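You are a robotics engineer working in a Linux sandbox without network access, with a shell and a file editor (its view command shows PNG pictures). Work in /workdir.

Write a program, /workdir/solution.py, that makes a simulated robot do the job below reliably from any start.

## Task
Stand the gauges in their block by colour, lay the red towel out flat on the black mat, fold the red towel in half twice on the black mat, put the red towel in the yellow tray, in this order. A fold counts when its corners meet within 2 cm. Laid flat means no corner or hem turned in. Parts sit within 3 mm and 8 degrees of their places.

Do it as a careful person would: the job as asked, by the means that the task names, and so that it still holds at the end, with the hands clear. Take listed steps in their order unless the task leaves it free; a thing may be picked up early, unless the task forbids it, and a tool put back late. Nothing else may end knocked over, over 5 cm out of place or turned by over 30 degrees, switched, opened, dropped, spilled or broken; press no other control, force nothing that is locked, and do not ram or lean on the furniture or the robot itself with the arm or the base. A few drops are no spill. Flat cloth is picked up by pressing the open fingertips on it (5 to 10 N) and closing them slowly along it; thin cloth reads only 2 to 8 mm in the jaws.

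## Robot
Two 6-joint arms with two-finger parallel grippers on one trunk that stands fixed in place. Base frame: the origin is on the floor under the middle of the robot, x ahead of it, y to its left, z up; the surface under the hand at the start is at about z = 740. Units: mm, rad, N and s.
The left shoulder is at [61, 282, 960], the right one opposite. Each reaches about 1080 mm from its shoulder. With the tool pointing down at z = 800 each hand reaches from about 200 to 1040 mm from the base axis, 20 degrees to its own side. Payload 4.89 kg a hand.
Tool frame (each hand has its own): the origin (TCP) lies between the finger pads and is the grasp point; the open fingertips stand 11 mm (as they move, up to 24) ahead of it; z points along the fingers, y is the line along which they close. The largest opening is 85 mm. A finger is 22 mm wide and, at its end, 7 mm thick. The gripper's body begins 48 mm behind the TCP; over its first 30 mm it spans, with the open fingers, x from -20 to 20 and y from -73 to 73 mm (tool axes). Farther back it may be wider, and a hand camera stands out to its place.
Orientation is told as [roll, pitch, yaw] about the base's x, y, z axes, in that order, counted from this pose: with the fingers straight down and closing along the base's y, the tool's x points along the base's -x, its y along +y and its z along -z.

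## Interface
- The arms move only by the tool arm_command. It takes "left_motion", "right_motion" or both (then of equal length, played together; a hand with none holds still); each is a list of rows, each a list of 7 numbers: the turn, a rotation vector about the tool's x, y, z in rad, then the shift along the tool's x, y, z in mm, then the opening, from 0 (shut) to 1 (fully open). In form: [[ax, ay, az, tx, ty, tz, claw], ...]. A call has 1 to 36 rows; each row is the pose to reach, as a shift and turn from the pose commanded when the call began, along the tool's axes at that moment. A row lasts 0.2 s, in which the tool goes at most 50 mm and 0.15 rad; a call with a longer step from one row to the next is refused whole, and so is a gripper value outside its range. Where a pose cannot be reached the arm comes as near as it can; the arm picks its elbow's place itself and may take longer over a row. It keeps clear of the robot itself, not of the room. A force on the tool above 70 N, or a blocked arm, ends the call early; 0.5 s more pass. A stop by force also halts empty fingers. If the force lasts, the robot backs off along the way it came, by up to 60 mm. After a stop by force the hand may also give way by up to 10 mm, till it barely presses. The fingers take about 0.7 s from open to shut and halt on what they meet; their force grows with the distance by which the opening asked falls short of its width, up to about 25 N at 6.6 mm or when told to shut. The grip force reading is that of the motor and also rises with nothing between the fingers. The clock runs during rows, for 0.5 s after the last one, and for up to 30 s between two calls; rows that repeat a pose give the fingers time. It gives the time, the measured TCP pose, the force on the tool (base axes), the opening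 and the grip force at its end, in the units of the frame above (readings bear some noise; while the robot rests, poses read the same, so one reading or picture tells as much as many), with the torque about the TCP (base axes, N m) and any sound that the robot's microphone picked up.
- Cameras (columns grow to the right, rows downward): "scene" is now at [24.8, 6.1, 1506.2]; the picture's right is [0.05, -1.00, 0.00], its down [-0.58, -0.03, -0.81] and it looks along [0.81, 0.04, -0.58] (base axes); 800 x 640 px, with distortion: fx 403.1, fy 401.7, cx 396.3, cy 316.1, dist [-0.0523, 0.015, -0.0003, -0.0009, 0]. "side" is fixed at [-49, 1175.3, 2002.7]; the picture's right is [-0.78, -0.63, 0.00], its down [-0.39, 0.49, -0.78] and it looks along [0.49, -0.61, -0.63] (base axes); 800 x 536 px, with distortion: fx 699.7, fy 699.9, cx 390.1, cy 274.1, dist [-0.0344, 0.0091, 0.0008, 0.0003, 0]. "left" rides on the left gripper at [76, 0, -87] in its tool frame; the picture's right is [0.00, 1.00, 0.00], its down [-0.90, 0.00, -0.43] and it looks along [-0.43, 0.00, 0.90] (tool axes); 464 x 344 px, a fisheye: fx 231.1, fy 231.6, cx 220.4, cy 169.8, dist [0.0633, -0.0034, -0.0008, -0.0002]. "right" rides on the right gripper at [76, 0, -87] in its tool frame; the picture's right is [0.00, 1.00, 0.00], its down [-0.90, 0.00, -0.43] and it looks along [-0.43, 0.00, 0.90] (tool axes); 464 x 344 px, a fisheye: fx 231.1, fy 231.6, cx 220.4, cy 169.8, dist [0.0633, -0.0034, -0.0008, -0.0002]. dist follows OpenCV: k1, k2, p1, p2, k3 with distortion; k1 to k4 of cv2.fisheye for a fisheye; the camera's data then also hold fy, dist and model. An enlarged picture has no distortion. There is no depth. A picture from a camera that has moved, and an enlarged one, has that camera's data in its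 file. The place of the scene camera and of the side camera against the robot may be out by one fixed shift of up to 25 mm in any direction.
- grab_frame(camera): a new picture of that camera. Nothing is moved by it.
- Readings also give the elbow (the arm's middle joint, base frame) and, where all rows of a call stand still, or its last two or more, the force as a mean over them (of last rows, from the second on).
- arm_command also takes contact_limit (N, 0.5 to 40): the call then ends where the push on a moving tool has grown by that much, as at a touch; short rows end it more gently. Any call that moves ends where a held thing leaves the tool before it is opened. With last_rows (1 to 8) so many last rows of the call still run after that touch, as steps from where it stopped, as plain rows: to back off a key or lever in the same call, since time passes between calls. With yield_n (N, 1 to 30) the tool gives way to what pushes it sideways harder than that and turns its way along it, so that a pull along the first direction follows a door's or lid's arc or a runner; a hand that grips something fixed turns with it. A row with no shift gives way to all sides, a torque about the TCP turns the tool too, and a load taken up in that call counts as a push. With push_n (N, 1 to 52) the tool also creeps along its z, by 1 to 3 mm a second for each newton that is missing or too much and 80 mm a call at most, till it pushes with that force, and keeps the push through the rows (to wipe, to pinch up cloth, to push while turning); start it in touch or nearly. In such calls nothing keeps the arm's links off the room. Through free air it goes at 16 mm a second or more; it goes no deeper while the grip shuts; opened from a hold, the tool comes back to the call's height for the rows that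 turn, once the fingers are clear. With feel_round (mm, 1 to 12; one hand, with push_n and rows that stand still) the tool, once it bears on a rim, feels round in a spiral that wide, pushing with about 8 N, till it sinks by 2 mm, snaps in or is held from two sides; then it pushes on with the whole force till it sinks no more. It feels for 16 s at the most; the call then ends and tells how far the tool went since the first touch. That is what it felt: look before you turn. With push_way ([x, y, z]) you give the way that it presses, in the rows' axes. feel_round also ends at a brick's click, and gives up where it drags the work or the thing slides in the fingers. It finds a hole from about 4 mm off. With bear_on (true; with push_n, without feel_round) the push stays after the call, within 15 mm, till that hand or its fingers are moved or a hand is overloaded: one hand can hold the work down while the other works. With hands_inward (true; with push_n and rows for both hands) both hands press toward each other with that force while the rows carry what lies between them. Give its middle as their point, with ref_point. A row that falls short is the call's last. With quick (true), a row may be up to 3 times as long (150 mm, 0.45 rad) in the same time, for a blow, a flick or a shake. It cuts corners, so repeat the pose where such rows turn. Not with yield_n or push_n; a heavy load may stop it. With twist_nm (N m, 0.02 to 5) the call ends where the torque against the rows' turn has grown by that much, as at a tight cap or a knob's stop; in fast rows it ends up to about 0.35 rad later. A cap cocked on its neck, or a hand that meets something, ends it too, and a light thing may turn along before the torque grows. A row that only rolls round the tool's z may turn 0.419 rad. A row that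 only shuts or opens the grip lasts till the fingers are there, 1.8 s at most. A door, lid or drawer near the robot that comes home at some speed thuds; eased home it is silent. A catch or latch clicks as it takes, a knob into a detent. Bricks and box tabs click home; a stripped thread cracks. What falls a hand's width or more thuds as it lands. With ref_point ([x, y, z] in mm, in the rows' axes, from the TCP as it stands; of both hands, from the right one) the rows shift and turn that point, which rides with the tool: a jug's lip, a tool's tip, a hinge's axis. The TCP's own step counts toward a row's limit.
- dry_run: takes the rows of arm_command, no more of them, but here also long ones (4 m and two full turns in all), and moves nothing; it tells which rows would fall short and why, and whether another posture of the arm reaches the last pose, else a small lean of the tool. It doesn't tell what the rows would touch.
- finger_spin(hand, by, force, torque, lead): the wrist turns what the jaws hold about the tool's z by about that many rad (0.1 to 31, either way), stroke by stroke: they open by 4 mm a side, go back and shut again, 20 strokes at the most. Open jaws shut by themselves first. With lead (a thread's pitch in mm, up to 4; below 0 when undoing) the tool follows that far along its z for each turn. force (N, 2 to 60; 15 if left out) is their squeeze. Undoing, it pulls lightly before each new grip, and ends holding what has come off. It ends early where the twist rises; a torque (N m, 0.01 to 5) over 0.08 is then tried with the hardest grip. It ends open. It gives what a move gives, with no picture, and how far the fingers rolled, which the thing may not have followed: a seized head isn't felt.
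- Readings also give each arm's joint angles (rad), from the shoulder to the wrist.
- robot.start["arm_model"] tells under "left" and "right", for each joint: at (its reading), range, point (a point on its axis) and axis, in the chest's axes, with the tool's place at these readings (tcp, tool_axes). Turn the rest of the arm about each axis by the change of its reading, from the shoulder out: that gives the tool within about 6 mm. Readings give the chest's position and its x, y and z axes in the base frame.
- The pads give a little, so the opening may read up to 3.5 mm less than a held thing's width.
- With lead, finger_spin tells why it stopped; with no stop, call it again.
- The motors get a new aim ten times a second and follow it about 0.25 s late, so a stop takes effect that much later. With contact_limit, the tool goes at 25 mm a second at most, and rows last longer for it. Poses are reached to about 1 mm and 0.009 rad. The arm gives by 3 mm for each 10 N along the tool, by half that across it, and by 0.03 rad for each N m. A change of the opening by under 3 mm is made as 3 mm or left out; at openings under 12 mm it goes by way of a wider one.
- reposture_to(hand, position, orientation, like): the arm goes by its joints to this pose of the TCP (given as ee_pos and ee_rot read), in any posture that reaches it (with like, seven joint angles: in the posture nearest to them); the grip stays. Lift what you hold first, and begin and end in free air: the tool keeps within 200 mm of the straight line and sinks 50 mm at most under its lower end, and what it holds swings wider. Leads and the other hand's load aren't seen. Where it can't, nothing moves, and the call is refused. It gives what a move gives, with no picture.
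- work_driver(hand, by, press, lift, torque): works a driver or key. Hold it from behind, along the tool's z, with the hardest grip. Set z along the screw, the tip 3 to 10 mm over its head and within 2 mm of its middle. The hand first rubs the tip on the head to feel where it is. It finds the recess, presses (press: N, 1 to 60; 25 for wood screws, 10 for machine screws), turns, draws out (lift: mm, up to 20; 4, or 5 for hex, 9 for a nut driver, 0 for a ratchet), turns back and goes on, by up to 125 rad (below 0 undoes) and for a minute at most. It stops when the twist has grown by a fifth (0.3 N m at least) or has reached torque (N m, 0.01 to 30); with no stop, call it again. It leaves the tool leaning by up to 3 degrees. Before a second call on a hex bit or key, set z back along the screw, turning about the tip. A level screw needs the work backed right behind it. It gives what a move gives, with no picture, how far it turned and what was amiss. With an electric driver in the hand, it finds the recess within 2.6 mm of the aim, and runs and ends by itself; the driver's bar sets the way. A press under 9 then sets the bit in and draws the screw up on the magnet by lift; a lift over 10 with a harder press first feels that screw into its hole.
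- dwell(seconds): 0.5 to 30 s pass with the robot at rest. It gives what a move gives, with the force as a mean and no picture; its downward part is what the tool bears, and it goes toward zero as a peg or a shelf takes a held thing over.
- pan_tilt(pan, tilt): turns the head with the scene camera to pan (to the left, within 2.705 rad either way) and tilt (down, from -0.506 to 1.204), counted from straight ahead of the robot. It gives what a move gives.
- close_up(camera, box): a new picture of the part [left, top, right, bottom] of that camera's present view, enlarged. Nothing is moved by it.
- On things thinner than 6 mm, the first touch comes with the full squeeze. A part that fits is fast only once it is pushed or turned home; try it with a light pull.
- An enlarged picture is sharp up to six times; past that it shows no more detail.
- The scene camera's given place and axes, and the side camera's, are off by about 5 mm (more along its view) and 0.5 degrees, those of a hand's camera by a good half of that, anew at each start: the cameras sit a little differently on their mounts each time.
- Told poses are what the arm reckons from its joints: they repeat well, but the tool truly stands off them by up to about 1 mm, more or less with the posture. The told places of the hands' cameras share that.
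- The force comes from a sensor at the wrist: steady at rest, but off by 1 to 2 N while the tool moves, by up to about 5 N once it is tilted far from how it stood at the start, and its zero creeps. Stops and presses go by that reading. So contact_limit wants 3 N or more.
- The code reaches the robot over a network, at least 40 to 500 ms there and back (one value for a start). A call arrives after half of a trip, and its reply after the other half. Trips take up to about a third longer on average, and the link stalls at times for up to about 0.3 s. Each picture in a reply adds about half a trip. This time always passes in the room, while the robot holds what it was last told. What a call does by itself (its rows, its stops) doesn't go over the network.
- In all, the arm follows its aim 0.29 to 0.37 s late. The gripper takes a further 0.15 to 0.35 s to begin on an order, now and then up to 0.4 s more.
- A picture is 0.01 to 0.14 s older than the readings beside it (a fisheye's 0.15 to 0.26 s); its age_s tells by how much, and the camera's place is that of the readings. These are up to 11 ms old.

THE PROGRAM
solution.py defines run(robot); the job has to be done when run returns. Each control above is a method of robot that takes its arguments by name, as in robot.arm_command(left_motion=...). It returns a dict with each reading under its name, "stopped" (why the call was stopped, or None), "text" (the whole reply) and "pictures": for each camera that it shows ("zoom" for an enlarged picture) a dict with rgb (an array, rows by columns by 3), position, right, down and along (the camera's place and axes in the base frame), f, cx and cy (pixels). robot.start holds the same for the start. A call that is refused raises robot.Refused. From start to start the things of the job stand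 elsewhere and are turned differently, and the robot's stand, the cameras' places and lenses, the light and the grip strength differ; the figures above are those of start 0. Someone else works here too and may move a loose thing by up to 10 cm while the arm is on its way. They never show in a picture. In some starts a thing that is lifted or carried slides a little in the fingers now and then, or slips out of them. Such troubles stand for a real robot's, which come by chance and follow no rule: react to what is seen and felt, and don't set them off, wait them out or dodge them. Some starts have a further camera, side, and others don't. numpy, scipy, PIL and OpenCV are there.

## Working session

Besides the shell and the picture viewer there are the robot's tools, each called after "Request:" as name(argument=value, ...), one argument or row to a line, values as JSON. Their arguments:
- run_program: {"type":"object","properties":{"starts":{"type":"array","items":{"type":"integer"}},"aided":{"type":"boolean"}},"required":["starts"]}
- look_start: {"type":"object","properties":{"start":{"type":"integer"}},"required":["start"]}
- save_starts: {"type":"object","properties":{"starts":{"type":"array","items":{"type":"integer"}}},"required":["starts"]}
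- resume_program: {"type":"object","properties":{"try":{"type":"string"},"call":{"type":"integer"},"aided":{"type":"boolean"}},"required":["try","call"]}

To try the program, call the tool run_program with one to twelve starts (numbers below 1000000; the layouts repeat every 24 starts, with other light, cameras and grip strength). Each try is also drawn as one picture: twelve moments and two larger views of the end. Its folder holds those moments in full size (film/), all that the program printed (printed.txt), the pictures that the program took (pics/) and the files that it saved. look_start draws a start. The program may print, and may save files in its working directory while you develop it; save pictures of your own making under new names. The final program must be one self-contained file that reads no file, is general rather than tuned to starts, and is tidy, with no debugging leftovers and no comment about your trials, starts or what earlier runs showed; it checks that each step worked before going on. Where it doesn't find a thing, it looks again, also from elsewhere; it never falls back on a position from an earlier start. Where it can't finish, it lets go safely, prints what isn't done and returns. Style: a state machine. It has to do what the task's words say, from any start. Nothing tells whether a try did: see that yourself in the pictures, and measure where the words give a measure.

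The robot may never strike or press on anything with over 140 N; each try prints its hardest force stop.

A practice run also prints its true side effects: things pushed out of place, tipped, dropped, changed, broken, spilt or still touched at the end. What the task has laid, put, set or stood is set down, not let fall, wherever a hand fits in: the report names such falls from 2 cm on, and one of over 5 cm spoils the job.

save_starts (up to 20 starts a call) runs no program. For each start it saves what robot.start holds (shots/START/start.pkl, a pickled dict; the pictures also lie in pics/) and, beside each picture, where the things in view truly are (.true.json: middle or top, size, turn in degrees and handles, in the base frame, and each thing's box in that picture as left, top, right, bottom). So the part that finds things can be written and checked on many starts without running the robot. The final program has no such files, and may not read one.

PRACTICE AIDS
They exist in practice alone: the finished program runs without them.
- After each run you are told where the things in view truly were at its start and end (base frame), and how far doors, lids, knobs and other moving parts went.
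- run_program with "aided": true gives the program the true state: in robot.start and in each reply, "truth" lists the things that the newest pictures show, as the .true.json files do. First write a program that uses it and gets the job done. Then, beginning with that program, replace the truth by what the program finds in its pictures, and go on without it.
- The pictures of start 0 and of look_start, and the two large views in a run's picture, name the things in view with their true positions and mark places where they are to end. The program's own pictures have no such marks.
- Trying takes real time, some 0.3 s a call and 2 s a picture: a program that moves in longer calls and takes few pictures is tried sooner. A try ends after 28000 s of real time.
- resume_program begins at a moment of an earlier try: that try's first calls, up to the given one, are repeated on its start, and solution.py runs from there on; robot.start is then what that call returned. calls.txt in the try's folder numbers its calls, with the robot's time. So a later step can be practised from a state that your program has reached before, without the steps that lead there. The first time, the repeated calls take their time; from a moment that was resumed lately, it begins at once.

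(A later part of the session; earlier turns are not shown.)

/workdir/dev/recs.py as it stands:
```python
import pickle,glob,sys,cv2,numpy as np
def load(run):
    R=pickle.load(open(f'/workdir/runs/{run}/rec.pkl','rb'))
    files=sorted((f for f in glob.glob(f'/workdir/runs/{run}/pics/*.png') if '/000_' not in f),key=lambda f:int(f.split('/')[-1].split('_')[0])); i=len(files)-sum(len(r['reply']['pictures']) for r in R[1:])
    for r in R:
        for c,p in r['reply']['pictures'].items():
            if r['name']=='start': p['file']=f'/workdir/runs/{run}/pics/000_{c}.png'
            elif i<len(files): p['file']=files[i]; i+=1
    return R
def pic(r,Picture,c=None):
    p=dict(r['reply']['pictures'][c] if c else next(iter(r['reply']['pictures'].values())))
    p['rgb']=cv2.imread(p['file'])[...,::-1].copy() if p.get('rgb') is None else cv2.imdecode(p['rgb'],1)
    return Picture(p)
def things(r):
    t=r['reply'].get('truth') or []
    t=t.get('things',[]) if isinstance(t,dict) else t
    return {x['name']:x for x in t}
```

```bash
cd /workdir && cat src/40_towel_vision.py; cat dev/f3.py dev/f4.py; ls
```

```text
# ---------------------------------------------------------------- seeing the towel, the mat and the tray

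MAT_TOP = TABLE + 2.0
MAT_HALF = 220.0
TRAY_HALF = 120.0
TRAY_RIM = TABLE + 30.0
TOWEL_SIDE = 328.0
AHEAD = way(0.0)
LEFT = way(np.pi / 2)


class Outline:
    """The largest patch of a colour on a level: a closed line of points 1 mm apart, anticlockwise."""

    def __init__(self, view, colour, low, high, z=MAT_TOP + 1):
        self.grid = level_grid(low, high, 1.0, z)
        patch = (view.read(view.likeness(colour), self.grid) > 0.5).astype(np.uint8)
        patch = cv2.morphologyEx(patch, cv2.MORPH_CLOSE, np.ones((3, 3), np.uint8))
        patch = cv2.morphologyEx(patch, cv2.MORPH_OPEN, np.ones((3, 3), np.uint8))
        lines = cv2.findContours(patch, cv2.RETR_EXTERNAL, cv2.CHAIN_APPROX_NONE)[0]
        line = max(lines, key=cv2.contourArea, default=None)
        if line is None or cv2.contourArea(line) < 3000:
            raise Retry(f"no {colour} patch is in sight")
        self.mask = cv2.drawContours(np.zeros_like(patch), [line], -1, 1, -1)
        self.area = float(self.mask.sum())
        self.middle = self.grid[self.mask > 0].mean(0)
        self.shade = view.read(np.log(view.rgb.sum(2) + 20.0).astype(np.float32), self.grid)
        points = ndimage.gaussian_filter1d(line[:, 0, ::-1] + np.array(low, float), 1.0, axis=0, mode="wrap")
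        if cv2.contourArea(points.astype(np.float32), True) < 0:
            points = points[::-1]
        run = vec(0, np.cumsum(norm(np.diff(points, axis=0))))
        marks = np.arange(0, run[-1], 1.0)
        self.points = np.c_[np.interp(marks, run, points[:, 0]), np.interp(marks, run, points[:, 1]),
                            np.full(len(marks), z)]
        index = np.arange(len(marks))
        self.normals = unit(np.cross(self.at(index + 7) - self.at(index - 7), UP))
        beyond = self.points + self.normals * 3
        hidden = (view.read(view.fingers, beyond, 1.0) > 0.5) | np.any(
            (beyond[:, :2] < low) | (beyond[:, :2] > high), axis=1)
        self.whole = hidden.sum() < 5

    def at(self, index):
        return self.points[np.asarray(index, int) % len(self.points)]

    def nearest(self, point):
        return self.points[norm(self.points - point).argmin()]

    def line(self, first, last):
        """A straight line through a stretch: a point, its direction from first to last, and the worst miss."""
        points = self.at(np.linspace(first, last, 24))
        centre = points.mean(0)
        along = np.linalg.svd(points - centre)[2][0]
        along = along * np.sign(along @ (points[-1] - points[0]))
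        return centre, along, norm(np.cross(points - centre, along)).max()

    def corners(self):
        """The places where the line turns outwards."""
        index = np.arange(len(self.points))
        before, after = self.points - self.at(index - 22), self.at(index + 22) - self.points
        bend = np.arctan2(np.cross(before, after)[:, 2], np.sum(before * after, 1))
        peaks = (bend > min(0.6, 0.9 * bend.max())) & (bend == ndimage.maximum_filter1d(bend, 31, mode="wrap"))
        return [Corner(self, i) for i in index[peaks]]

    def roughness(self, point, radius=75.0):
        """How much folds and ridges mottle the cloth round a point."""
        slope = ndimage.gaussian_gradient_magnitude(self.shade, 1.0)
        inner = (cv2.erode(self.mask, np.ones((9, 9), np.uint8)) > 0) & (norm(self.grid - point) < radius)
        return float(np.sqrt(np.mean(slope[inner] ** 2))) if inner.any() else 1.0


class Corner:
    """A corner of an outline; its flaw tells how far it is from a clean, square one."""

    def __init__(self, outline, index):
        fits = [outline.line(index + sense * 7, index + sense * 42) for sense in (1, -1)]
        (p, a, _), (q, b, _) = fits
        self.index, self.sides = index, np.array([a, b])
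        self.inward = unit(a + b)
        meet = p + a * np.cross(q - p, b)[2] / max(np.cross(a, b)[2], 0.2)
        blunt = norm(meet - outline.at(index))
        self.place = meet if blunt < 6 else outline.at(index)
        self.flaw = abs(np.arcsin(np.clip(a @ b, -1, 1))) / 0.25 + max(f[2] for f in fits) / 3 + blunt / 7


class Quad:
    """Straight lines through the far, left, near and right side of an outline.

    Corner k is where side k meets the next one.
    """

    def __init__(self, outline):
        self.outline = outline
        self.yaw = np.angle(np.sum((outline.normals[:, 0] + 1j * outline.normals[:, 1]) ** 4)) / 4
        offsets = outline.points - outline.middle
        lines = []
        for k in range(4):
            out, along = way(self.yaw + k * np.pi / 2), way(self.yaw + (k + 1) * np.pi / 2)
            depth = offsets @ out
            on = (outline.normals @ out > 0.9) & (depth > depth.max() - 35)
            slopes, fit = np.c_[np.ones(on.sum()), offsets[on] @ along], np.zeros(2)
            weights = np.ones(on.sum())
            for _ in range(6):
                fit = solve_robustly(slopes, depth[on] - depth.max(), weights, 50.0, [0.1, 3e3])[0]
                weights = 0.02 + ramp(depth[on] - depth.max() - slopes @ fit, -4, -1)
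            lines.append(vec((out - along * fit[1])[:2], depth.max() + fit[0]))
        pairs = [np.array([lines[k], lines[(k + 1) % 4]]) for k in range(4)]
        self.corners = np.array([outline.middle + vec(np.linalg.solve(p[:, :2], p[:, 2]), 0) for p in pairs])
        self.centre = self.corners.mean(0)
        self.lengths = norm(self.corners - np.roll(self.corners, 1, axis=0))
        self.gaps = self.corners - [outline.nearest(corner) for corner in self.corners]
        polygon = self.corners[:, :2].astype(np.float32)
        self.bulge = max(abs(cv2.pointPolygonTest(polygon, tuple(p[:2]), True)) for p in outline.points[::4])

    def side(self, k):
        """The middle of a side, on the outline itself, and the side's outward direction."""
        first, last = self.corners[k - 1], self.corners[k]
        along, middle = unit(last - first), (first + last) / 2
        out = np.cross(along, UP)
        offsets = self.outline.points - middle
        near = (abs(offsets @ along) < 30) & (abs(offsets @ out) < 40)
        return middle + out * (np.median(offsets[near] @ out) if near.any() else 0.0), out

    def missing(self):
        """For each corner, the way from the cloth to where that corner of the open towel belongs."""
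        ways = self.gaps.copy()
        rough = [self.outline.roughness(corner) for corner in self.corners]
        for k in range(4):
            end, other = (k, k - 1) if rough[k] > rough[k - 1] else (k - 1, k)
            ways[end] += unit(self.corners[end] - self.corners[other]) * max(0.0, TOWEL_SIDE - self.lengths[k])
        return ways


def find_mat(view, low, high):
    """The middle of the black mat, or None."""
    step = 4.0
    span = int(MAT_HALF / step) + 6
    grid = level_grid(np.array(low) - span * step, np.array(high) + span * step, step, MAT_TOP)
    dark = (view.read(view.likeness("mat"), grid, 0.5) - 0.5).astype(np.float32)
    edge = abs(level_grid([-span * step] * 2, [(span + 0.5) * step] * 2, step, 0)).max(-1) - MAT_HALF
    shape = np.where(edge > 0, -1.0, np.where(edge > -24, 1.0, 0.1)).astype(np.float32)
    scores = cv2.matchTemplate(dark, shape, cv2.TM_CCORR) / (0.5 * abs(shape).sum())
    i, j = np.unravel_index(scores.argmax(), scores.shape)
    return grid[i + span, j + span] if scores[i, j] > 0.3 else None


def find_table_edge(view, mat):
    """The x of the table's front edge: the sharpest change of brightness in front of the mat."""
    front = mat[0] - MAT_HALF
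    grid = level_grid((front - 80, mat[1] - 100), (front - 9, mat[1] + 100), 0.5, TABLE)
    profile = np.median(view.read(view.rgb.astype(np.float32), grid, np.nan), axis=1)
    change = np.nan_to_num(norm(ndimage.gaussian_filter1d(profile, 1.5, axis=0, order=1, mode="nearest")))
    if change.max() < 1.0:
        raise Retry("the table's edge is not in clear view")
    return grid[change.argmax(), 0, 0]


def hanging_area(view, top):
    """The share of the towel that shows when it hangs across the view from about this point."""
    grid = level_grid((-350, -210), (30, 210), 2.0, 0.0)[..., ::-1] + top
    return (view.read(view.likeness("towel"), grid) > 0.5).sum() * 4 / TOWEL_SIDE ** 2


class Tray:
    """The yellow tray: its middle, and the direction into it over the rim that faces the robot."""

    def __init__(self, view, low, high):
        outline = Outline(view, "yellow", low, high, (TABLE + TRAY_RIM) / 2)
        centre, size, angle = cv2.minAreaRect(outline.points[:, :2].astype(np.float32))
        log('tray', np.array(centre), np.array(size), float(np.degrees(wrap(np.radians(angle), np.pi / 2))), outline.whole, (truth(None, 'towel tray') or {}).get('top'))
        if not 2 * TRAY_HALF - 25 < min(size) <= max(size) < 2 * TRAY_HALF + 85:
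            raise Retry("the tray is not in clear view")
        self.centre, self.inward = vec(centre, MAT_TOP), way(wrap(np.radians(angle), np.pi / 2))

    def spread(self, points):
        """How far points lie from the middle, counted towards the nearest rim."""
        return abs((points - self.centre) @ turn(UP, heading(self.inward)))[..., :2].max(-1)

    def distance(self, points):
        """Distance of points from the rim."""
        return np.hypot(np.maximum(abs(self.spread(points) - TRAY_HALF) - 4, 0),
                        np.maximum(points[..., 2] - TRAY_RIM, 0))
"""layer offsets in the packet's frame (ahead,left,up): T,2,3 against B"""
import sys,re,glob,numpy as np
sys.path[:0]=['/workdir','/workdir/dev']
import recs
def R2(a): return np.array([[np.cos(a),-np.sin(a),0],[np.sin(a),np.cos(a),0],[0,0,1]])
for run in sys.argv[1:]:
  for f in sorted(glob.glob(f'/workdir/runs/{run}_start*/log.txt')):
    ids=None; R=None; name=f.split('/')[-2]; flat=None
    for l in open(f):
        m=re.match(r'\[(\d+) [^\]]*\] (outline|once|laid|withdrawn|regrip|at rim|in tray|twice)\b.*\| (\[\[.*\]\])',l)
        if not m: continue
        c=np.array(eval(m[3]),float); k=m[2]
        if k=='outline':
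            if float(l.split()[-1])>0.95: flat=c
            continue
        if k=='once':
            o=np.argsort(-flat[:,1]); L=sorted(o[:2],key=lambda i:flat[i,0]); Rr=sorted(o[2:],key=lambda i:flat[i,0])  # near = top of fold 1
            ids=[Rr[1],Rr[0],L[0],L[1]]; A=R2(-0.42)
            print(name[-2:],m[1],'flat z',(flat[ids,2]-743).astype(int),'once L(3-B)',((c[ids[2]]-c[ids[3]])@A).round().astype(int),'R(2-T)',((c[ids[1]]-c[ids[0]])@A).round().astype(int)); continue
        if k in('laid','twice'): continue
        R=R or recs.load(name); n=int(m[1]); rep=R[n]['reply']
        extra=''
        if k!='withdrawn':
            tip=np.array(rep['right_ee_pos']); ax=__import__('scipy.spatial.transform',fromlist=['x']).Rotation.from_euler('xyz',rep['right_ee_rot']).as_matrix()@np.diag([-1,1,-1.])
            tip=tip+ax[:,2]*24; d=tip-c.mean(0); h=np.arctan2(d[1],d[0]); A=R2(h+np.pi/4); extra='head %.0f len %.0f w %.1f lean %.2f'%(np.degrees(h),np.hypot(*d[:2]),rep['right_grip_width'],np.arccos(-ax[2,2]))
        d=(c[ids[:3]]-c[ids[3]])@A
        print('     %-9s'%k,' '.join('%3d,%3d,%2d |'%tuple(x.round()) for x in d),'up-low %3d,%3d'%tuple(((d[0]+d[1]-d[2])/2)[:2].round()),'e%2d'%np.linalg.norm(c[:,None]-c,axis=2).max(),extra)
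"""fold-1 pinch asymmetry against the later layer offsets"""
import sys,re,glob,numpy as np
def R2(a): return np.array([[np.cos(a),-np.sin(a),0],[np.sin(a),np.cos(a),0],[0,0,1]])
for run in sys.argv[1:]:
  for f in sorted(glob.glob(f'/workdir/runs/{run}_start*/log.txt')):
    name=f.split('/')[-2]; st=False
    for l in open(f):
        if 'STATE' in l: st='fold_once' in l
        m=re.match(r'\[(\d+) [^\]]*\] (outline|pinched|halves)\b.*\| (\[\[.*\]\])',l)
        if not m: continue
        c=np.array(eval(m[3]),float)
        if m[2]=='outline' and not st: flat=c
        if not st: continue
        o=np.argsort(-flat[:,1]); L=sorted(o[:2],key=lambda i:flat[i,0]); Rr=sorted(o[2:],key=lambda i:flat[i,0])
        if m[2]=='pinched':
            tips=[np.array(eval(x)) for x in re.findall(r'array\((\[.*?\])\)',l)]; ws=re.findall(r'\]\), ([\d.]+)\)',l)
            a=flat[L[1]]+flat[Rr[1]]-flat[L[0]]-flat[Rr[0]]; a/=np.linalg.norm(a)
            s=f"{name[:3]}:{name[-2:]} {m[1]:>4} w {ws}"
            for t,p in zip(tips,(L,Rr)):
                s+=' | off %4.1f moved n %3.0f f %3.0f asym %3.0f'%((t-flat[p].mean(0))@a,(c[p[0]]-flat[p[0]])@a,-(c[p[1]]-flat[p[1]])@a,2*(t-c[p].mean(0))@a)
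        if m[2]=='halves':
            A=R2(-0.42 if int(run)>=44 else 0)
            print(s,'| top longer L %3.0f R %3.0f  side L %3.0f R %3.0f'%(-((c[L[0]]-c[L[1]])@A)[0],-((c[Rr[0]]-c[Rr[1]])@A)[0],((c[L[0]]-c[L[1]])@A)[1],((c[Rr[0]]-c[Rr[1]])@A)[1]))
__pycache__
dev
pics
runs
shots
solution.py
src
src_bak_0115
src_bak_2045
src_bak_2200
start0
```

```bash
cd /workdir && cp -r src src_bak_0555 && python3 dev/f3.py 045 2>&1 | head -120; python3 dev/f4.py 045 043 | head -60; nproc
```

```text
72 295 flat z [ 0  0  0 10] once L(3-B) [-5 -8  0] R(2-T) [-6 -2  0]
     withdrawn   0,  1, 8 |  -5,  2, 5 |  -4, -8, 0 | up-low  -1,  6 e12 
     regrip     -3,-12, 7 |  -2,  2, 4 |  -3, -7, 1 | up-low  -1, -1 e14 head -66 len 203 w 2.7 lean 0.00
     at rim      0,-16, 5 |   2,  0, 3 |  -1, -8, 1 | up-low   2, -4 e16 head -65 len 193 w 2.7 lean 0.00
72 391 flat z [ 0 12  0  0] once L(3-B) [-2  0  0] R(2-T) [-5  4 14]
     withdrawn  -8,  5,13 | -11,  2, 4 |  -2, -3, 1 | up-low  -8,  5 e16 
     regrip     -8, -3, 8 |  -9,  3, 1 |  -2, -2, 1 | up-low  -7,  1 e11 head -65 len 203 w 3.9 lean 0.00
     at rim     -5, -5, 8 |  -5,  0, 3 |  -2, -3, 1 | up-low  -4, -1 e11 head -67 len 191 w 3.9 lean 0.00
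72 485 flat z [0 0 4 0] once L(3-B) [-11  -6   4] R(2-T) [-3 -3  1]
     withdrawn  -9, -3, 3 | -10, -1, 1 | -11, -8, 0 | up-low  -4,  2 e13 
72 962 flat z [8 0 0 0] once L(3-B) [-17   9  -4] R(2-T) [-2  1  2]
     withdrawn -18, 16,16 | -22, 12,13 | -18,  8,-2 | up-low -11, 10 e28 
     regrip    -17,  8,14 | -17, 14,13 | -17, 10,-2 | up-low  -8,  6 e25 head -64 len 196 w 6.0 lean 0.00
     at rim    -11,  5,11 | -10, 11,10 | -16,  9,-1 | up-low  -2,  4 e18 head -67 len 189 w 6.0 lean 0.00
73 248 flat z [10  5 12  0] once L(3-B) [-3 -7  8] R(2-T) [-10  -4  16]
     withdrawn  11,  4,20 |  -1,  8, 5 |  -1, -7,10 | up-low   6, 10 e23 
     regrip     14,  4,19 |   3, 13, 4 |   0, -6,10 | up-low   9, 12 e24 head -62 len 194 w 2.5 lean 0.01
     at rim     19,  4,16 |  11, 17, 2 |   2, -7,10 | up-low  14, 14 e26 head -52 len 183 w 2.5 lean 0.04
     in tray    19,  8,14 |  13, 26, 1 |   2, -5, 8 | up-low  15, 19 e33 head -47 len 186 w 2.5 lean 0.80
74 231 flat z [8 0 1 0] once L(3-B) [-3  0  2] R(2-T) [-13   4   3]
     withdrawn   6, 10,11 |  -1,  7, 4 |  -1, -3, 1 | up-low   3, 10 e18 
     regrip      5,  2,10 |   1,  4, 4 |   0, -2, 2 | up-low   3,  4 e11 head -63 len 203 w 6.8 lean 0.00
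     at rim      9,  2, 8 |   5,  5, 4 |   2, -2, 2 | up-low   6,  4 e12 head -62 len 196 w 6.8 lean 0.00
     in tray     7, -4,10 |   7,  4, 4 |   2, -1, 2 | up-low   6,  1 e12 head -33 len 201 w 6.5 lean 0.80
75 245 flat z [1 0 0 9] once L(3-B) [-2  4  2] R(2-T) [-3  7  2]
     withdrawn   2, 13,11 |  -1,  4, 9 |  -1,  3, 2 | up-low   1,  7 e17 
     regrip      6, 14, 9 |   4,  5, 7 |   1,  3, 1 | up-low   4,  8 e17 head -63 len 195 w 3.2 lean 0.00
     at rim      6, 15, 8 |   4,  7, 6 |   1,  4, 1 | up-low   5,  9 e18 head -65 len 185 w 3.2 lean 0.00
     in tray     8, 18, 8 |   8, 15, 6 |   1,  4, 1 | up-low   8, 15 e21 head -29 len 186 w 2.9 lean 0.80
76 239 flat z [0 6 0 0] once L(3-B) [-10   1  -1] R(2-T) [-9  3  6]
     withdrawn -10, 11, 7 | -17, -1, 1 | -10, -2, 1 | up-low  -9,  6 e17 
     regrip     -5, 11, 6 | -12,  0, 1 |  -5, -3, 1 | up-low  -6,  7 e14 head -65 len 193 w 3.6 lean 0.00
     at rim     -3, 16, 2 |  -8,  6, 0 |  -5, -3, 1 | up-low  -3, 12 e18 head -55 len 183 w 3.6 lean 0.00
     in tray    -1, 23, 7 |  -1, 24, 0 |  -1, -1, 1 | up-low  -1, 24 e25 head -49 len 192 w 3.6 lean 0.80
77 368 flat z [ 0  3 11  0] once L(3-B) [-10 -17   8] R(2-T) [ 10 -11  -4]
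     withdrawn  -4, -5,-1 |   5,  2, 0 |  -8,-16, 8 | up-low   5,  7 e24 
     regrip      2, -7, 2 |  13,  0, 2 |  -3,-17, 9 | up-low   9,  5 e23 head -62 len 185 w 2.7 lean 0.01
     at rim      5, -7, 1 |  17, -5, 1 |  -4,-17, 7 | up-low  13,  3 e25 head -56 len 174 w 2.7 lean 0.00
     in tray     7, -7, 3 |  18, -5, 2 |  -3,-15, 9 | up-low  14,  1 e23 head -57 len 177 w 2.7 lean 0.80
78 377 flat z [0 0 6 2] once L(3-B) [-7 -2  5] R(2-T) [-2 -1  2]
     withdrawn  -8,  2, 0 | -10, -3, 3 |  -6, -3, 1 | up-low  -6,  1 e10 
     regrip     -2,  2, 1 |  -4, -4, 3 |  -4, -4, 1 | up-low  -1,  0 e 6 head -64 len 190 w 2.9 lean 0.00
     at rim      2,  1, 1 |   0, -5, 3 |  -2, -5, 1 | up-low   2,  0 e 7 head -56 len 184 w 2.9 lean 0.00
     in tray     0,  0, 2 |   3, -5, 2 |  -1, -4, 1 | up-low   2,  0 e 5 head -52 len 183 w 2.9 lean 0.80
79 277 flat z [6 0 0 0] once L(3-B) [-56   9  -2] R(2-T) [-12 -11  -9]
79 365 flat z [ 0  5  0 18] once L(3-B) [-2 -2  1] R(2-T) [-7  5  7]
     withdrawn  -7,  7, 1 | -10,  0, 1 |  -1, -5, 1 | up-low  -8,  6 e13 
79 648 flat z [5 0 5 0] once L(3-B) [-7  3  3] R(2-T) [-10   8  -6]
     withdrawn   2, 18,13 |  -6,  6,15 |  -3,  2, 4 | up-low  -1, 11 e22 
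     regrip      2, 20, 6 |  -6,  8, 6 |  -2,  2, 2 | up-low  -1, 13 e20 head -64 len 193 w 4.3 lean 0.00
     at rim     -1, 29, 4 |  -8, 16, 3 |  -1,  2, 3 | up-low  -4, 22 e29 head -55 len 184 w 4.3 lean 0.04
     in tray    -4, 33, 5 |  -5, 32, 4 |   0,  3, 2 | up-low  -4, 31 e33 head -41 len 196 w 4.1 lean 0.80
80 218 flat z [2 0 0 1] once L(3-B) [-4 -2  2] R(2-T) [-5  2  4]
     withdrawn  -6,  8, 8 | -10,  2, 3 |  -3, -3, 1 | up-low  -6,  7 e13 
     regrip     -4,  6, 8 |  -7,  3, 4 |  -1, -4, 2 | up-low  -5,  6 e11 head -65 len 205 w 6.3 lean 0.01
     at rim     -4,  5, 7 |  -7,  1, 4 |  -1, -3, 2 | up-low  -5,  5 e 9 head -50 len 192 w 6.3 lean 0.08
     in tray    -6, -1, 7 |  -5,  2, 4 |   0, -2, 2 | up-low  -5,  1 e 9 head -59 len 206 w 5.9 lean 0.60
81 244 flat z [1 0 0 0] once L(3-B) [-6 -4  0] R(2-T) [-5  1 -3]
     withdrawn  -5,  7, 8 | -10,  4,11 |  -6, -5, 2 | up-low  -5,  8 e15 
81 433 flat z [13  8  1  7] once L(3-B) [-16 -23   3] R(2-T) [  4 -21  22]
81 578 flat z [0 4 2 0] once L(3-B) [-1  5  2] R(2-T) [-13   7   2]
     withdrawn   7, 12, 3 |  -3,  3, 4 |  -2,  4, 2 | up-low   3,  6 e13 
     regrip      9, 10, 2 |  -1,  2, 2 |   1,  2, 1 | up-low   3,  5 e13 head -61 len 190 w 3.2 lean 0.00
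     at rim      8,  9, 1 |   1,  1, 2 |   2,  3, 1 | up-low   3,  4 e12 head -58 len 176 w 3.2 lean 0.01
81 1039 flat z [13  3 10  5] once L(3-B) [-4 -6 14] R(2-T) [-22  -7  11]
     withdrawn  23,  2,16 |  -3,  2,17 |  -3, -5,11 | up-low  12,  4 e28 
     regrip     29, -1,15 |   3,  2,14 |   1, -5,11 | up-low  15,  3 e32 head -64 len 191 w 3.5 lean 0.00
     at rim     32,  1,14 |   6,  1, 8 |   2, -9,10 | up-low  18,  5 e35 head -52 len 186 w 3.2 lean 0.00
     in tray    31, -1,13 |   7, -5, 9 |   2,-10,12 | up-low  18,  2 e33 head -55 len 191 w 3.2 lean 0.48
82 199 flat z [ 5  0  0 12] once L(3-B) [-1 16  0] R(2-T) [-28  27 -34]
82 292 flat z [0 0 0 0] once L(3-B) [-3 -7 -2] R(2-T) [-1  1  1]
     withdrawn  -5,  7, 4 |  -8,  4, 2 |  -2, -8, 0 | up-low  -6,  9 e15 
     regrip     -4,  8, 4 |  -6,  5, 2 |  -1, -7, 0 | up-low  -5, 10 e15 head -65 len 199 w 9.2 lean 0.01
     at rim     -2,  7, 3 |  -5,  4, 2 |   0, -7, 1 | up-low  -3,  9 e14 head -54 len 188 w 9.2 lean 0.01
     in tray    -1, 11, 3 |  -1, 11, 1 |   0, -4, 1 | up-low  -1, 13 e15 head -50 len 198 w 4.5 lean 0.68
93 239 flat z [0 0 0 0] once L(3-B) [-5 -7  0] R(2-T) [-2 -5  0]
     withdrawn -12,  1, 5 | -16,  2, 3 |  -5, -7, 0 | up-low -11,  5 e16 
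     regrip    -12,-13, 7 | -12,  1, 6 |  -4, -6, 0 | up-low -10, -3 e18 head -64 len 199 w 3.2 lean 0.00
     at rim     -8,-16, 6 |  -9,  0, 4 |  -2, -6, 1 | up-low  -8, -5 e18 head -58 len 185 w 3.2 lean 0.00
     in tray   -15,-22, 5 | -12, -3, 6 |  -3, -6, 1 | up-low -12,-10 e27 head -59 len 198 w 2.8 lean 0.52
045:72  289 w ['2.4', '2.4'] | off  2.1 moved n  19 f  19 asym   4 | off  1.2 moved n  20 f  20 asym   2 | top longer L   5 R   6  side L  -8 R  -2
045:72  385 w ['2.4', '2.4'] | off -0.4 moved n  19 f  19 asym  -1 | off -1.0 moved n  18 f  17 asym  -3 | top longer L   2 R   5  side L   0 R   4
045:72  479 w ['2.4', '2.4'] | off  0.8 moved n  18 f  20 asym   4 | off  0.0 moved n  19 f  20 asym   1 | top longer L  11 R   3  side L  -6 R  -3
045:72  956 w ['2.4', '2.4'] | off  0.1 moved n  20 f  16 asym  -4 | off  1.7 moved n  19 f  20 asym   4 | top longer L  16 R   2  side L   9 R   1
045:73  242 w ['2.5', '2.5'] | off  0.2 moved n  19 f  19 asym   0 | off  2.2 moved n  21 f  19 asym   2 | top longer L   3 R  10  side L  -7 R  -4
045:74  225 w ['2.5', '2.5'] | off  0.1 moved n  18 f  21 asym   3 | off  0.1 moved n  22 f  17 asym  -5 | top longer L   3 R  13  side L  -0 R   4
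045:75  239 w ['2.3', '2.3'] | off  4.8 moved n  20 f  19 asym   9 | off -0.0 moved n  18 f  20 asym   2 | top longer L   2 R   3  side L   4 R   7
045:76  233 w ['2.4', '2.7'] | off  0.7 moved n  18 f  17 asym   0 | off  0.3 moved n  18 f  21 asym   3 | top longer L  10 R   9  side L   1 R   3
045:77  362 w ['2.4', '2.4'] | off -2.9 moved n  19 f  18 asym  -6 | off -0.0 moved n  35 f  25 asym -10 | top longer L  10 R -10  side L -17 R -11
045:78  371 w ['2.5', '2.5'] | off  0.3 moved n  19 f  20 asym   2 | off -0.4 moved n  23 f  16 asym  -8 | top longer L   7 R   2  side L  -2 R  -1
045:79  271 w ['2.4', '2.8'] | off  3.4 moved n  11 f  29 asym  25 | off  2.3 moved n  19 f  31 asym  16 | top longer L  56 R  13  side L   9 R -11
045:79  359 w ['2.4', '2.4'] | off  5.2 moved n  20 f  18 asym   8 | off  1.8 moved n  20 f  19 asym   3 | top longer L   2 R   7  side L  -2 R   5
045:79  642 w ['2.4', '2.4'] | off  4.1 moved n  21 f  20 asym   7 | off  2.4 moved n  20 f  35 asym  20 | top longer L   7 R  10  side L   3 R   8
045:80  212 w ['2.8', '2.8'] | off -0.4 moved n  23 f  18 asym  -6 | off  0.5 moved n  21 f  16 asym  -4 | top longer L   3 R   5  side L  -1 R   2
045:81  238 w ['2.4', '2.4'] | off -1.1 moved n  18 f  17 asym  -3 | off -0.3 moved n  15 f  20 asym   4 | top longer L   6 R   5  side L  -4 R   1
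045:81  427 w ['2.4', '3.2'] | off -0.7 moved n  19 f  20 asym  -1 | off -0.5 moved n  31 f  18 asym -14 | top longer L  17 R  -4  side L -22 R -21
045:81  572 w ['2.4', '2.4'] | off -1.5 moved n  15 f  20 asym   2 | off -0.8 moved n  23 f  18 asym  -6 | top longer L   1 R  13  side L   5 R   7
045:81 1033 w ['2.4', '2.4'] | off  1.9 moved n  20 f  18 asym   2 | off  5.1 moved n  19 f  17 asym   8 | top longer L   4 R  22  side L  -6 R  -7
045:82  193 w ['2.5', '2.5'] | off  1.0 moved n  20 f  21 asym   3 | off  0.8 moved n   3 f  32 asym  32 | top longer L   2 R  27  side L  16 R  27
045:82  286 w ['2.5', '2.5'] | off -0.7 moved n  20 f  19 asym  -2 | off  1.6 moved n  16 f  12 asym  -1 | top longer L   3 R   1  side L  -7 R   1
045:93  233 w ['2.4', '2.4'] | off -0.1 moved n  20 f  16 asym  -4 | off  1.6 moved n  19 f  22 asym   6 | top longer L   5 R   2  side L  -7 R  -5
043:60  220 w ['2.3', '2.3'] | off -1.3 moved n  18 f  17 asym  -3 | off  0.9 moved n  19 f  40 asym  23 | top longer L   3 R  16  side L   6 R   9
043:61  261 w ['2.4', '2.4'] | off  0.9 moved n  19 f  18 asym   0 | off  0.1 moved n  20 f  17 asym  -3 | top longer L   6 R   6  side L  -3 R   3
043:61  569 w ['2.4', '2.4'] | off  3.0 moved n  14 f  17 asym   8 | off  1.8 moved n  19 f  19 asym   4 | top longer L   7 R  13  side L  10 R  11
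043:62  312 w ['2.4', '2.4'] | off  1.7 moved n  20 f  16 asym  -1 | off -1.2 moved n  23 f  18 asym  -7 | top longer L  14 R   4  side L  -1 R -11
043:63  253 w ['2.5', '2.5'] | off  2.6 moved n  19 f  20 asym   6 | off  0.8 moved n  19 f  19 asym   1 | top longer L   6 R   4  side L   6 R   4
043:64  363 w ['3.2', '2.6'] | off  0.2 moved n  20 f  19 asym   0 | off -2.3 moved n  17 f  17 asym  -5 | top longer L   5 R  -0  side L  -7 R   0
043:65  220 w ['2.4', '2.4'] | off  0.9 moved n  20 f  19 asym   1 | off  1.3 moved n  21 f  18 asym  -0 | top longer L   4 R   7  side L  -2 R   3
043:67  209 w ['2.3', '2.3'] | off -0.0 moved n  18 f  18 asym  -0 | off -0.6 moved n  23 f  18 asym  -6 | top longer L   4 R   7  side L  -3 R   1
043:67  325 w ['2.3', '2.3'] | off  0.1 moved n  17 f  19 asym   2 | off  0.2 moved n  22 f  19 asym  -2 | top longer L   5 R   5  side L   0 R   1
043:68  201 w ['2.4', '2.4'] | off -1.5 moved n  17 f  19 asym  -1 | off  0.7 moved n  21 f  17 asym  -2 | top longer L   5 R   6  side L  -2 R   2
043:68  442 w ['2.4', '2.4'] | off -2.7 moved n  21 f  16 asym -10 | off  1.8 moved n  19 f  21 asym   6 | top longer L   4 R   5  side L  -9 R  -4
043:70  238 w ['2.5', '2.5'] | off -1.1 moved n  21 f  17 asym  -6 | off  2.0 moved n  18 f  20 asym   6 | top longer L   5 R   7  side L  -3 R   5
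043:71  305 w ['2.4', '2.4'] | off  0.5 moved n  20 f  18 asym  -1 | off  6.1 moved n  19 f  19 asym  12 | top longer L   6 R   2  side L  -8 R  -3
2
```

```bash
cd /workdir && grep -h -E "\] once" runs/045_start*/log.txt | cut -d'|' -f1 | sed -E 's/ w=[0-9]+//' ; echo; for d in runs/045_start*; do grep -h -E "\] twice" $d/log.txt | cut -d'|' -f1 | sed -E "s/ w=[0-9]+//; s/\[\[.*\]\] //; s/^/${d: -2} /"; done; cat dev/recs.py dev/pg.py
```

```text
[295 t=None] once ERR1=9 [[ 699.19, 183.46], [ 559.97,-114.89]] [144.79,150.26] 329.23 0.52 
[391 t=None] once ERR1=16 [[ 702.94, 181.89], [ 563.55,-115.15]] [140.7 ,146.86] 328.12 0.52 
[485 t=None] once ERR1=14 [[ 701.04, 185.17], [ 562.54,-115.2 ]] [144.6 ,148.58] 330.76 0.52 
[962 t=None] once ERR1=20 [[ 699.43, 184.61], [ 561.97,-113.4 ]] [144.96,148.95] 328.19 0.52 
[248 t=None] once ERR1=19 [[ 699.48, 132.47], [ 564.32,-167.79]] [145.42,146.41] 329.28 0.51 
[231 t=None] once ERR1=14 [[ 696.9 , 182.41], [ 563.98,-118.85]] [145.83,144.35] 329.27 0.51 
[245 t=None] once ERR1=8 [[698.23,257.02], [566.15,-48.17]] [147.88,144.03] 332.54 0.52 
[239 t=None] once ERR1=11 [[ 701.99, 132.64], [ 562.26,-166.13]] [142.91,148.67] 329.83 0.52 
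[368 t=None] once ERR1=22 [[ 703.15, 133.63], [ 566.08,-175.72]] [141.44,140.46] 338.35 0.51 
[377 t=None] once ERR1=9 [[ 697.43, 184.05], [ 561.54,-115.2 ]] [146.62,148.67] 328.66 0.51 
[277 t=None] once ERR1=57 [[ 681.44, 188.86], [ 557.48,-119.65]] [164.67,152.06] 332.48 0.54 
[365 t=None] once ERR1=11 [[ 704.81, 182.99], [ 562.13,-113.44]] [140.55,149.95] 328.98 0.52 
[648 t=None] once ERR1=14 [[ 704.54, 184.42], [ 564.36,-116.14]] [140.64,146.08] 331.64 0.52 
[218 t=None] once ERR1=7 [[ 695.96, 189.95], [ 558.02,-110.19]] [147.12,150.69] 330.31 0.52 
[244 t=None] once ERR1=7 [[ 701.96, 181.71], [ 558.15,-115.9 ]] [142.02,151.98] 330.54 0.52 
[433 t=None] once ERR1=31 [[ 704.17, 184.14], [ 563.9 ,-128.33]] [141.65,142.32] 342.51 0.52 
[578 t=None] once ERR1=15 [[ 697.23, 178.43], [ 563.43,-123.69]] [145.76,144.74] 330.43 0.52 
[1039 t=None] once ERR1=26 [[ 698.23, 179.4 ], [ 564.13,-120.52]] [145.2 ,145.34] 328.53 0.51 
[199 t=None] once ERR1=52 [[ 706.72, 186.22], [ 543.46,-112.28]] [139.2 ,166.55] 340.23 0.53 
[292 t=None] once ERR1=7 [[ 699.93, 182.98], [ 558.6 ,-112.63]] [143.47,151.97] 327.66 0.51 
[239 t=None] once ERR1=8 [[ 703.91, 137.56], [ 564.31,-162.05]] [140.82,146.12] 330.53 0.51 

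72 [306 t=None] twice ERR2=13 len [169.,170.,163.,171.] gap [2.,1.,5.,2.] bulge 3.47 0.26 
72 [321 t=None] twice ERR2=18 len [125.,167.,172.,165.] gap [2.,9.,4.,2.] bulge 15.66 0.22 
72 [402 t=None] twice ERR2=16 len [167.,173.,169.,169.] gap [9.,2.,1.,2.] bulge 5.72 0.27 
72 [418 t=None] twice ERR2=12 len [130.,169.,163.,166.] gap [ 1.,11., 4., 3.] bulge 15.24 0.22 
72 [496 t=None] twice ERR2=13 len [160.,169.,160.,186.] gap [ 1., 3.,10.,23.] bulge 18.36 0.26 
72 [973 t=None] twice ERR2=29 len [170.,170.,166.,172.] gap [4.,2.,4.,2.] bulge 3.65 0.27 
72 [989 t=None] twice ERR2=18 len [129.,166.,169.,166.] gap [ 4.,14., 4., 2.] bulge 19.59 0.21 
73 [259 t=None] twice ERR2=23 len [168.,172.,167.,174.] gap [15., 7., 2.,12.] bulge 10.80 0.27 
74 [242 t=None] twice ERR2=18 len [167.,167.,172.,170.] gap [5.,7.,4.,2.] bulge 4.48 0.27 
75 [256 t=None] twice ERR2=17 len [159.,171.,168.,171.] gap [10., 3., 3., 3.] bulge 7.67 0.26 
76 [250 t=None] twice ERR2=17 len [165.,176.,164.,168.] gap [13., 6., 5., 3.] bulge 9.01 0.26 
77 [379 t=None] twice ERR2=24 len [154.,179.,168.,168.] gap [ 7.,11., 3., 4.] bulge 6.63 0.26 
78 [388 t=None] twice ERR2=10 len [157.,175.,163.,165.] gap [10., 7., 2., 2.] bulge 6.06 0.25 
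79 [376 t=None] twice ERR2=13 len [161.,175.,146.,168.] gap [12., 5., 2., 3.] bulge 8.94 0.24 
79 [659 t=None] twice ERR2=22 len [163.,173.,167.,169.] gap [ 8.,10., 4., 2.] bulge 11.38 0.26 
80 [229 t=None] twice ERR2=13 len [168.,170.,169.,171.] gap [6.,3.,2.,2.] bulge 4.54 0.27 
81 [255 t=None] twice ERR2=15 len [152.,174.,145.,172.] gap [8.,0.,4.,2.] bulge 8.86 0.24 
81 [589 t=None] twice ERR2=14 len [153.,168.,169.,178.] gap [ 8.,14., 4.,11.] bulge 10.63 0.25 
81 [605 t=None] twice ERR2=12 len [159.,192.,169.,182.] gap [33.,10., 6., 7.] bulge 24.13 0.26 
81 [1050 t=None] twice ERR2=28 len [170.,177.,158.,178.] gap [15., 8., 6., 7.] bulge 11.53 0.26 
82 [303 t=None] twice ERR2=16 len [164.,171.,167.,170.] gap [8.,1.,2.,2.] bulge 6.52 0.26 
93 [250 t=None] twice ERR2=16 len [171.,180.,165.,169.] gap [14., 2., 2., 2.] bulge 11.16 0.27 
import pickle,glob,sys,cv2,numpy as np
def load(run):
    R=pickle.load(open(f'/workdir/runs/{run}/rec.pkl','rb'))
    files=sorted((f for f in glob.glob(f'/workdir/runs/{run}/pics/*.png') if '/000_' not in f),key=lambda f:int(f.split('/')[-1].split('_')[0])); i=len(files)-sum(len(r['reply']['pictures']) for r in R[1:])
    for r in R:
        for c,p in r['reply']['pictures'].items():
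            if r['name']=='start': p['file']=f'/workdir/runs/{run}/pics/000_{c}.png'
            elif i<len(files): p['file']=files[i]; i+=1
    return R
def pic(r,Picture,c=None):
    p=dict(r['reply']['pictures'][c] if c else next(iter(r['reply']['pictures'].values())))
    p['rgb']=cv2.imread(p['file'])[...,::-1].copy() if p.get('rgb') is None else cv2.imdecode(p['rgb'],1)
    return Picture(p)
def things(r):
    t=r['reply'].get('truth') or []
    t=t.get('things',[]) if isinstance(t,dict) else t
    return {x['name']:x for x in t}
"""closed corner with finger footprints"""
import sys,glob,re,numpy as np,cv2; sys.path[:0]=['/workdir','/workdir/dev']
import recs, solution as S
from scipy.spatial.transform import Rotation
tiles=[]
for run in sys.argv[1:]:
  for f in sorted(glob.glob(f'/workdir/runs/{run}_start*/log.txt')):
    name=f.split('/')[-2]; R=None
    for l in open(f):
        m=re.match(r'\[(\d+) [^\]]*\] (twice|regrip)',l)
        if not m: continue
        R=R or recs.load(name); n=int(m[1])
        if m[2]=='twice': nz=n; continue
        z=dict(R[nz]['reply']['pictures']['zoom']); z['rgb']=cv2.imread(z['file'])[:,:,::-1]; v=S.Picture(z)
        seat=[x for x in open(f) if '] block ' in x]
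        if seat: v.mount(np.array(eval(seat[0].split('seat')[1].rsplit(']',1)[0]+']'))/[1,1,1,57,57,57])
        rep=R[n-2]['reply']; ax=Rotation.from_euler('xyz',rep['right_ee_rot']).as_matrix()@S.TOOL_DOWN; p=np.array(rep['right_ee_pos']); w=rep['right_grip_width']
        g=S.level_grid(p[:2]-(75,55),p[:2]+(55,75),0.5,745); im=np.clip(v.read(v.rgb,g)[::-1,::-1,::-1]*1.5,0,255).astype(np.uint8).copy()
        for s in (1,-1):
            P=p+np.array([(x,s*y,0) for x,y in((-11,w/2),(11,w/2),(11,w/2+7),(-11,w/2+7))])@ax.T
            q=((P-g[-1,-1])/-0.5)[:,1::-1]; cv2.polylines(im,[q.astype(np.int32)],True,(0,255,0),1)
        cv2.putText(im,f"{name[-2:]}:{n} w{R[n]['reply']['right_grip_width']} z{R[n-1]['reply']['right_ee_pos'][2]+24-742-48+24:.1f}",(2,14),0,0.5,(0,255,255),1); tiles.append(im)
tiles+=[np.zeros_like(tiles[0])]*(-len(tiles)%6)
cv2.imwrite('/workdir/dev/v.png',np.vstack([np.hstack(tiles[i:i+6]) for i in range(0,len(tiles),6)]))
```

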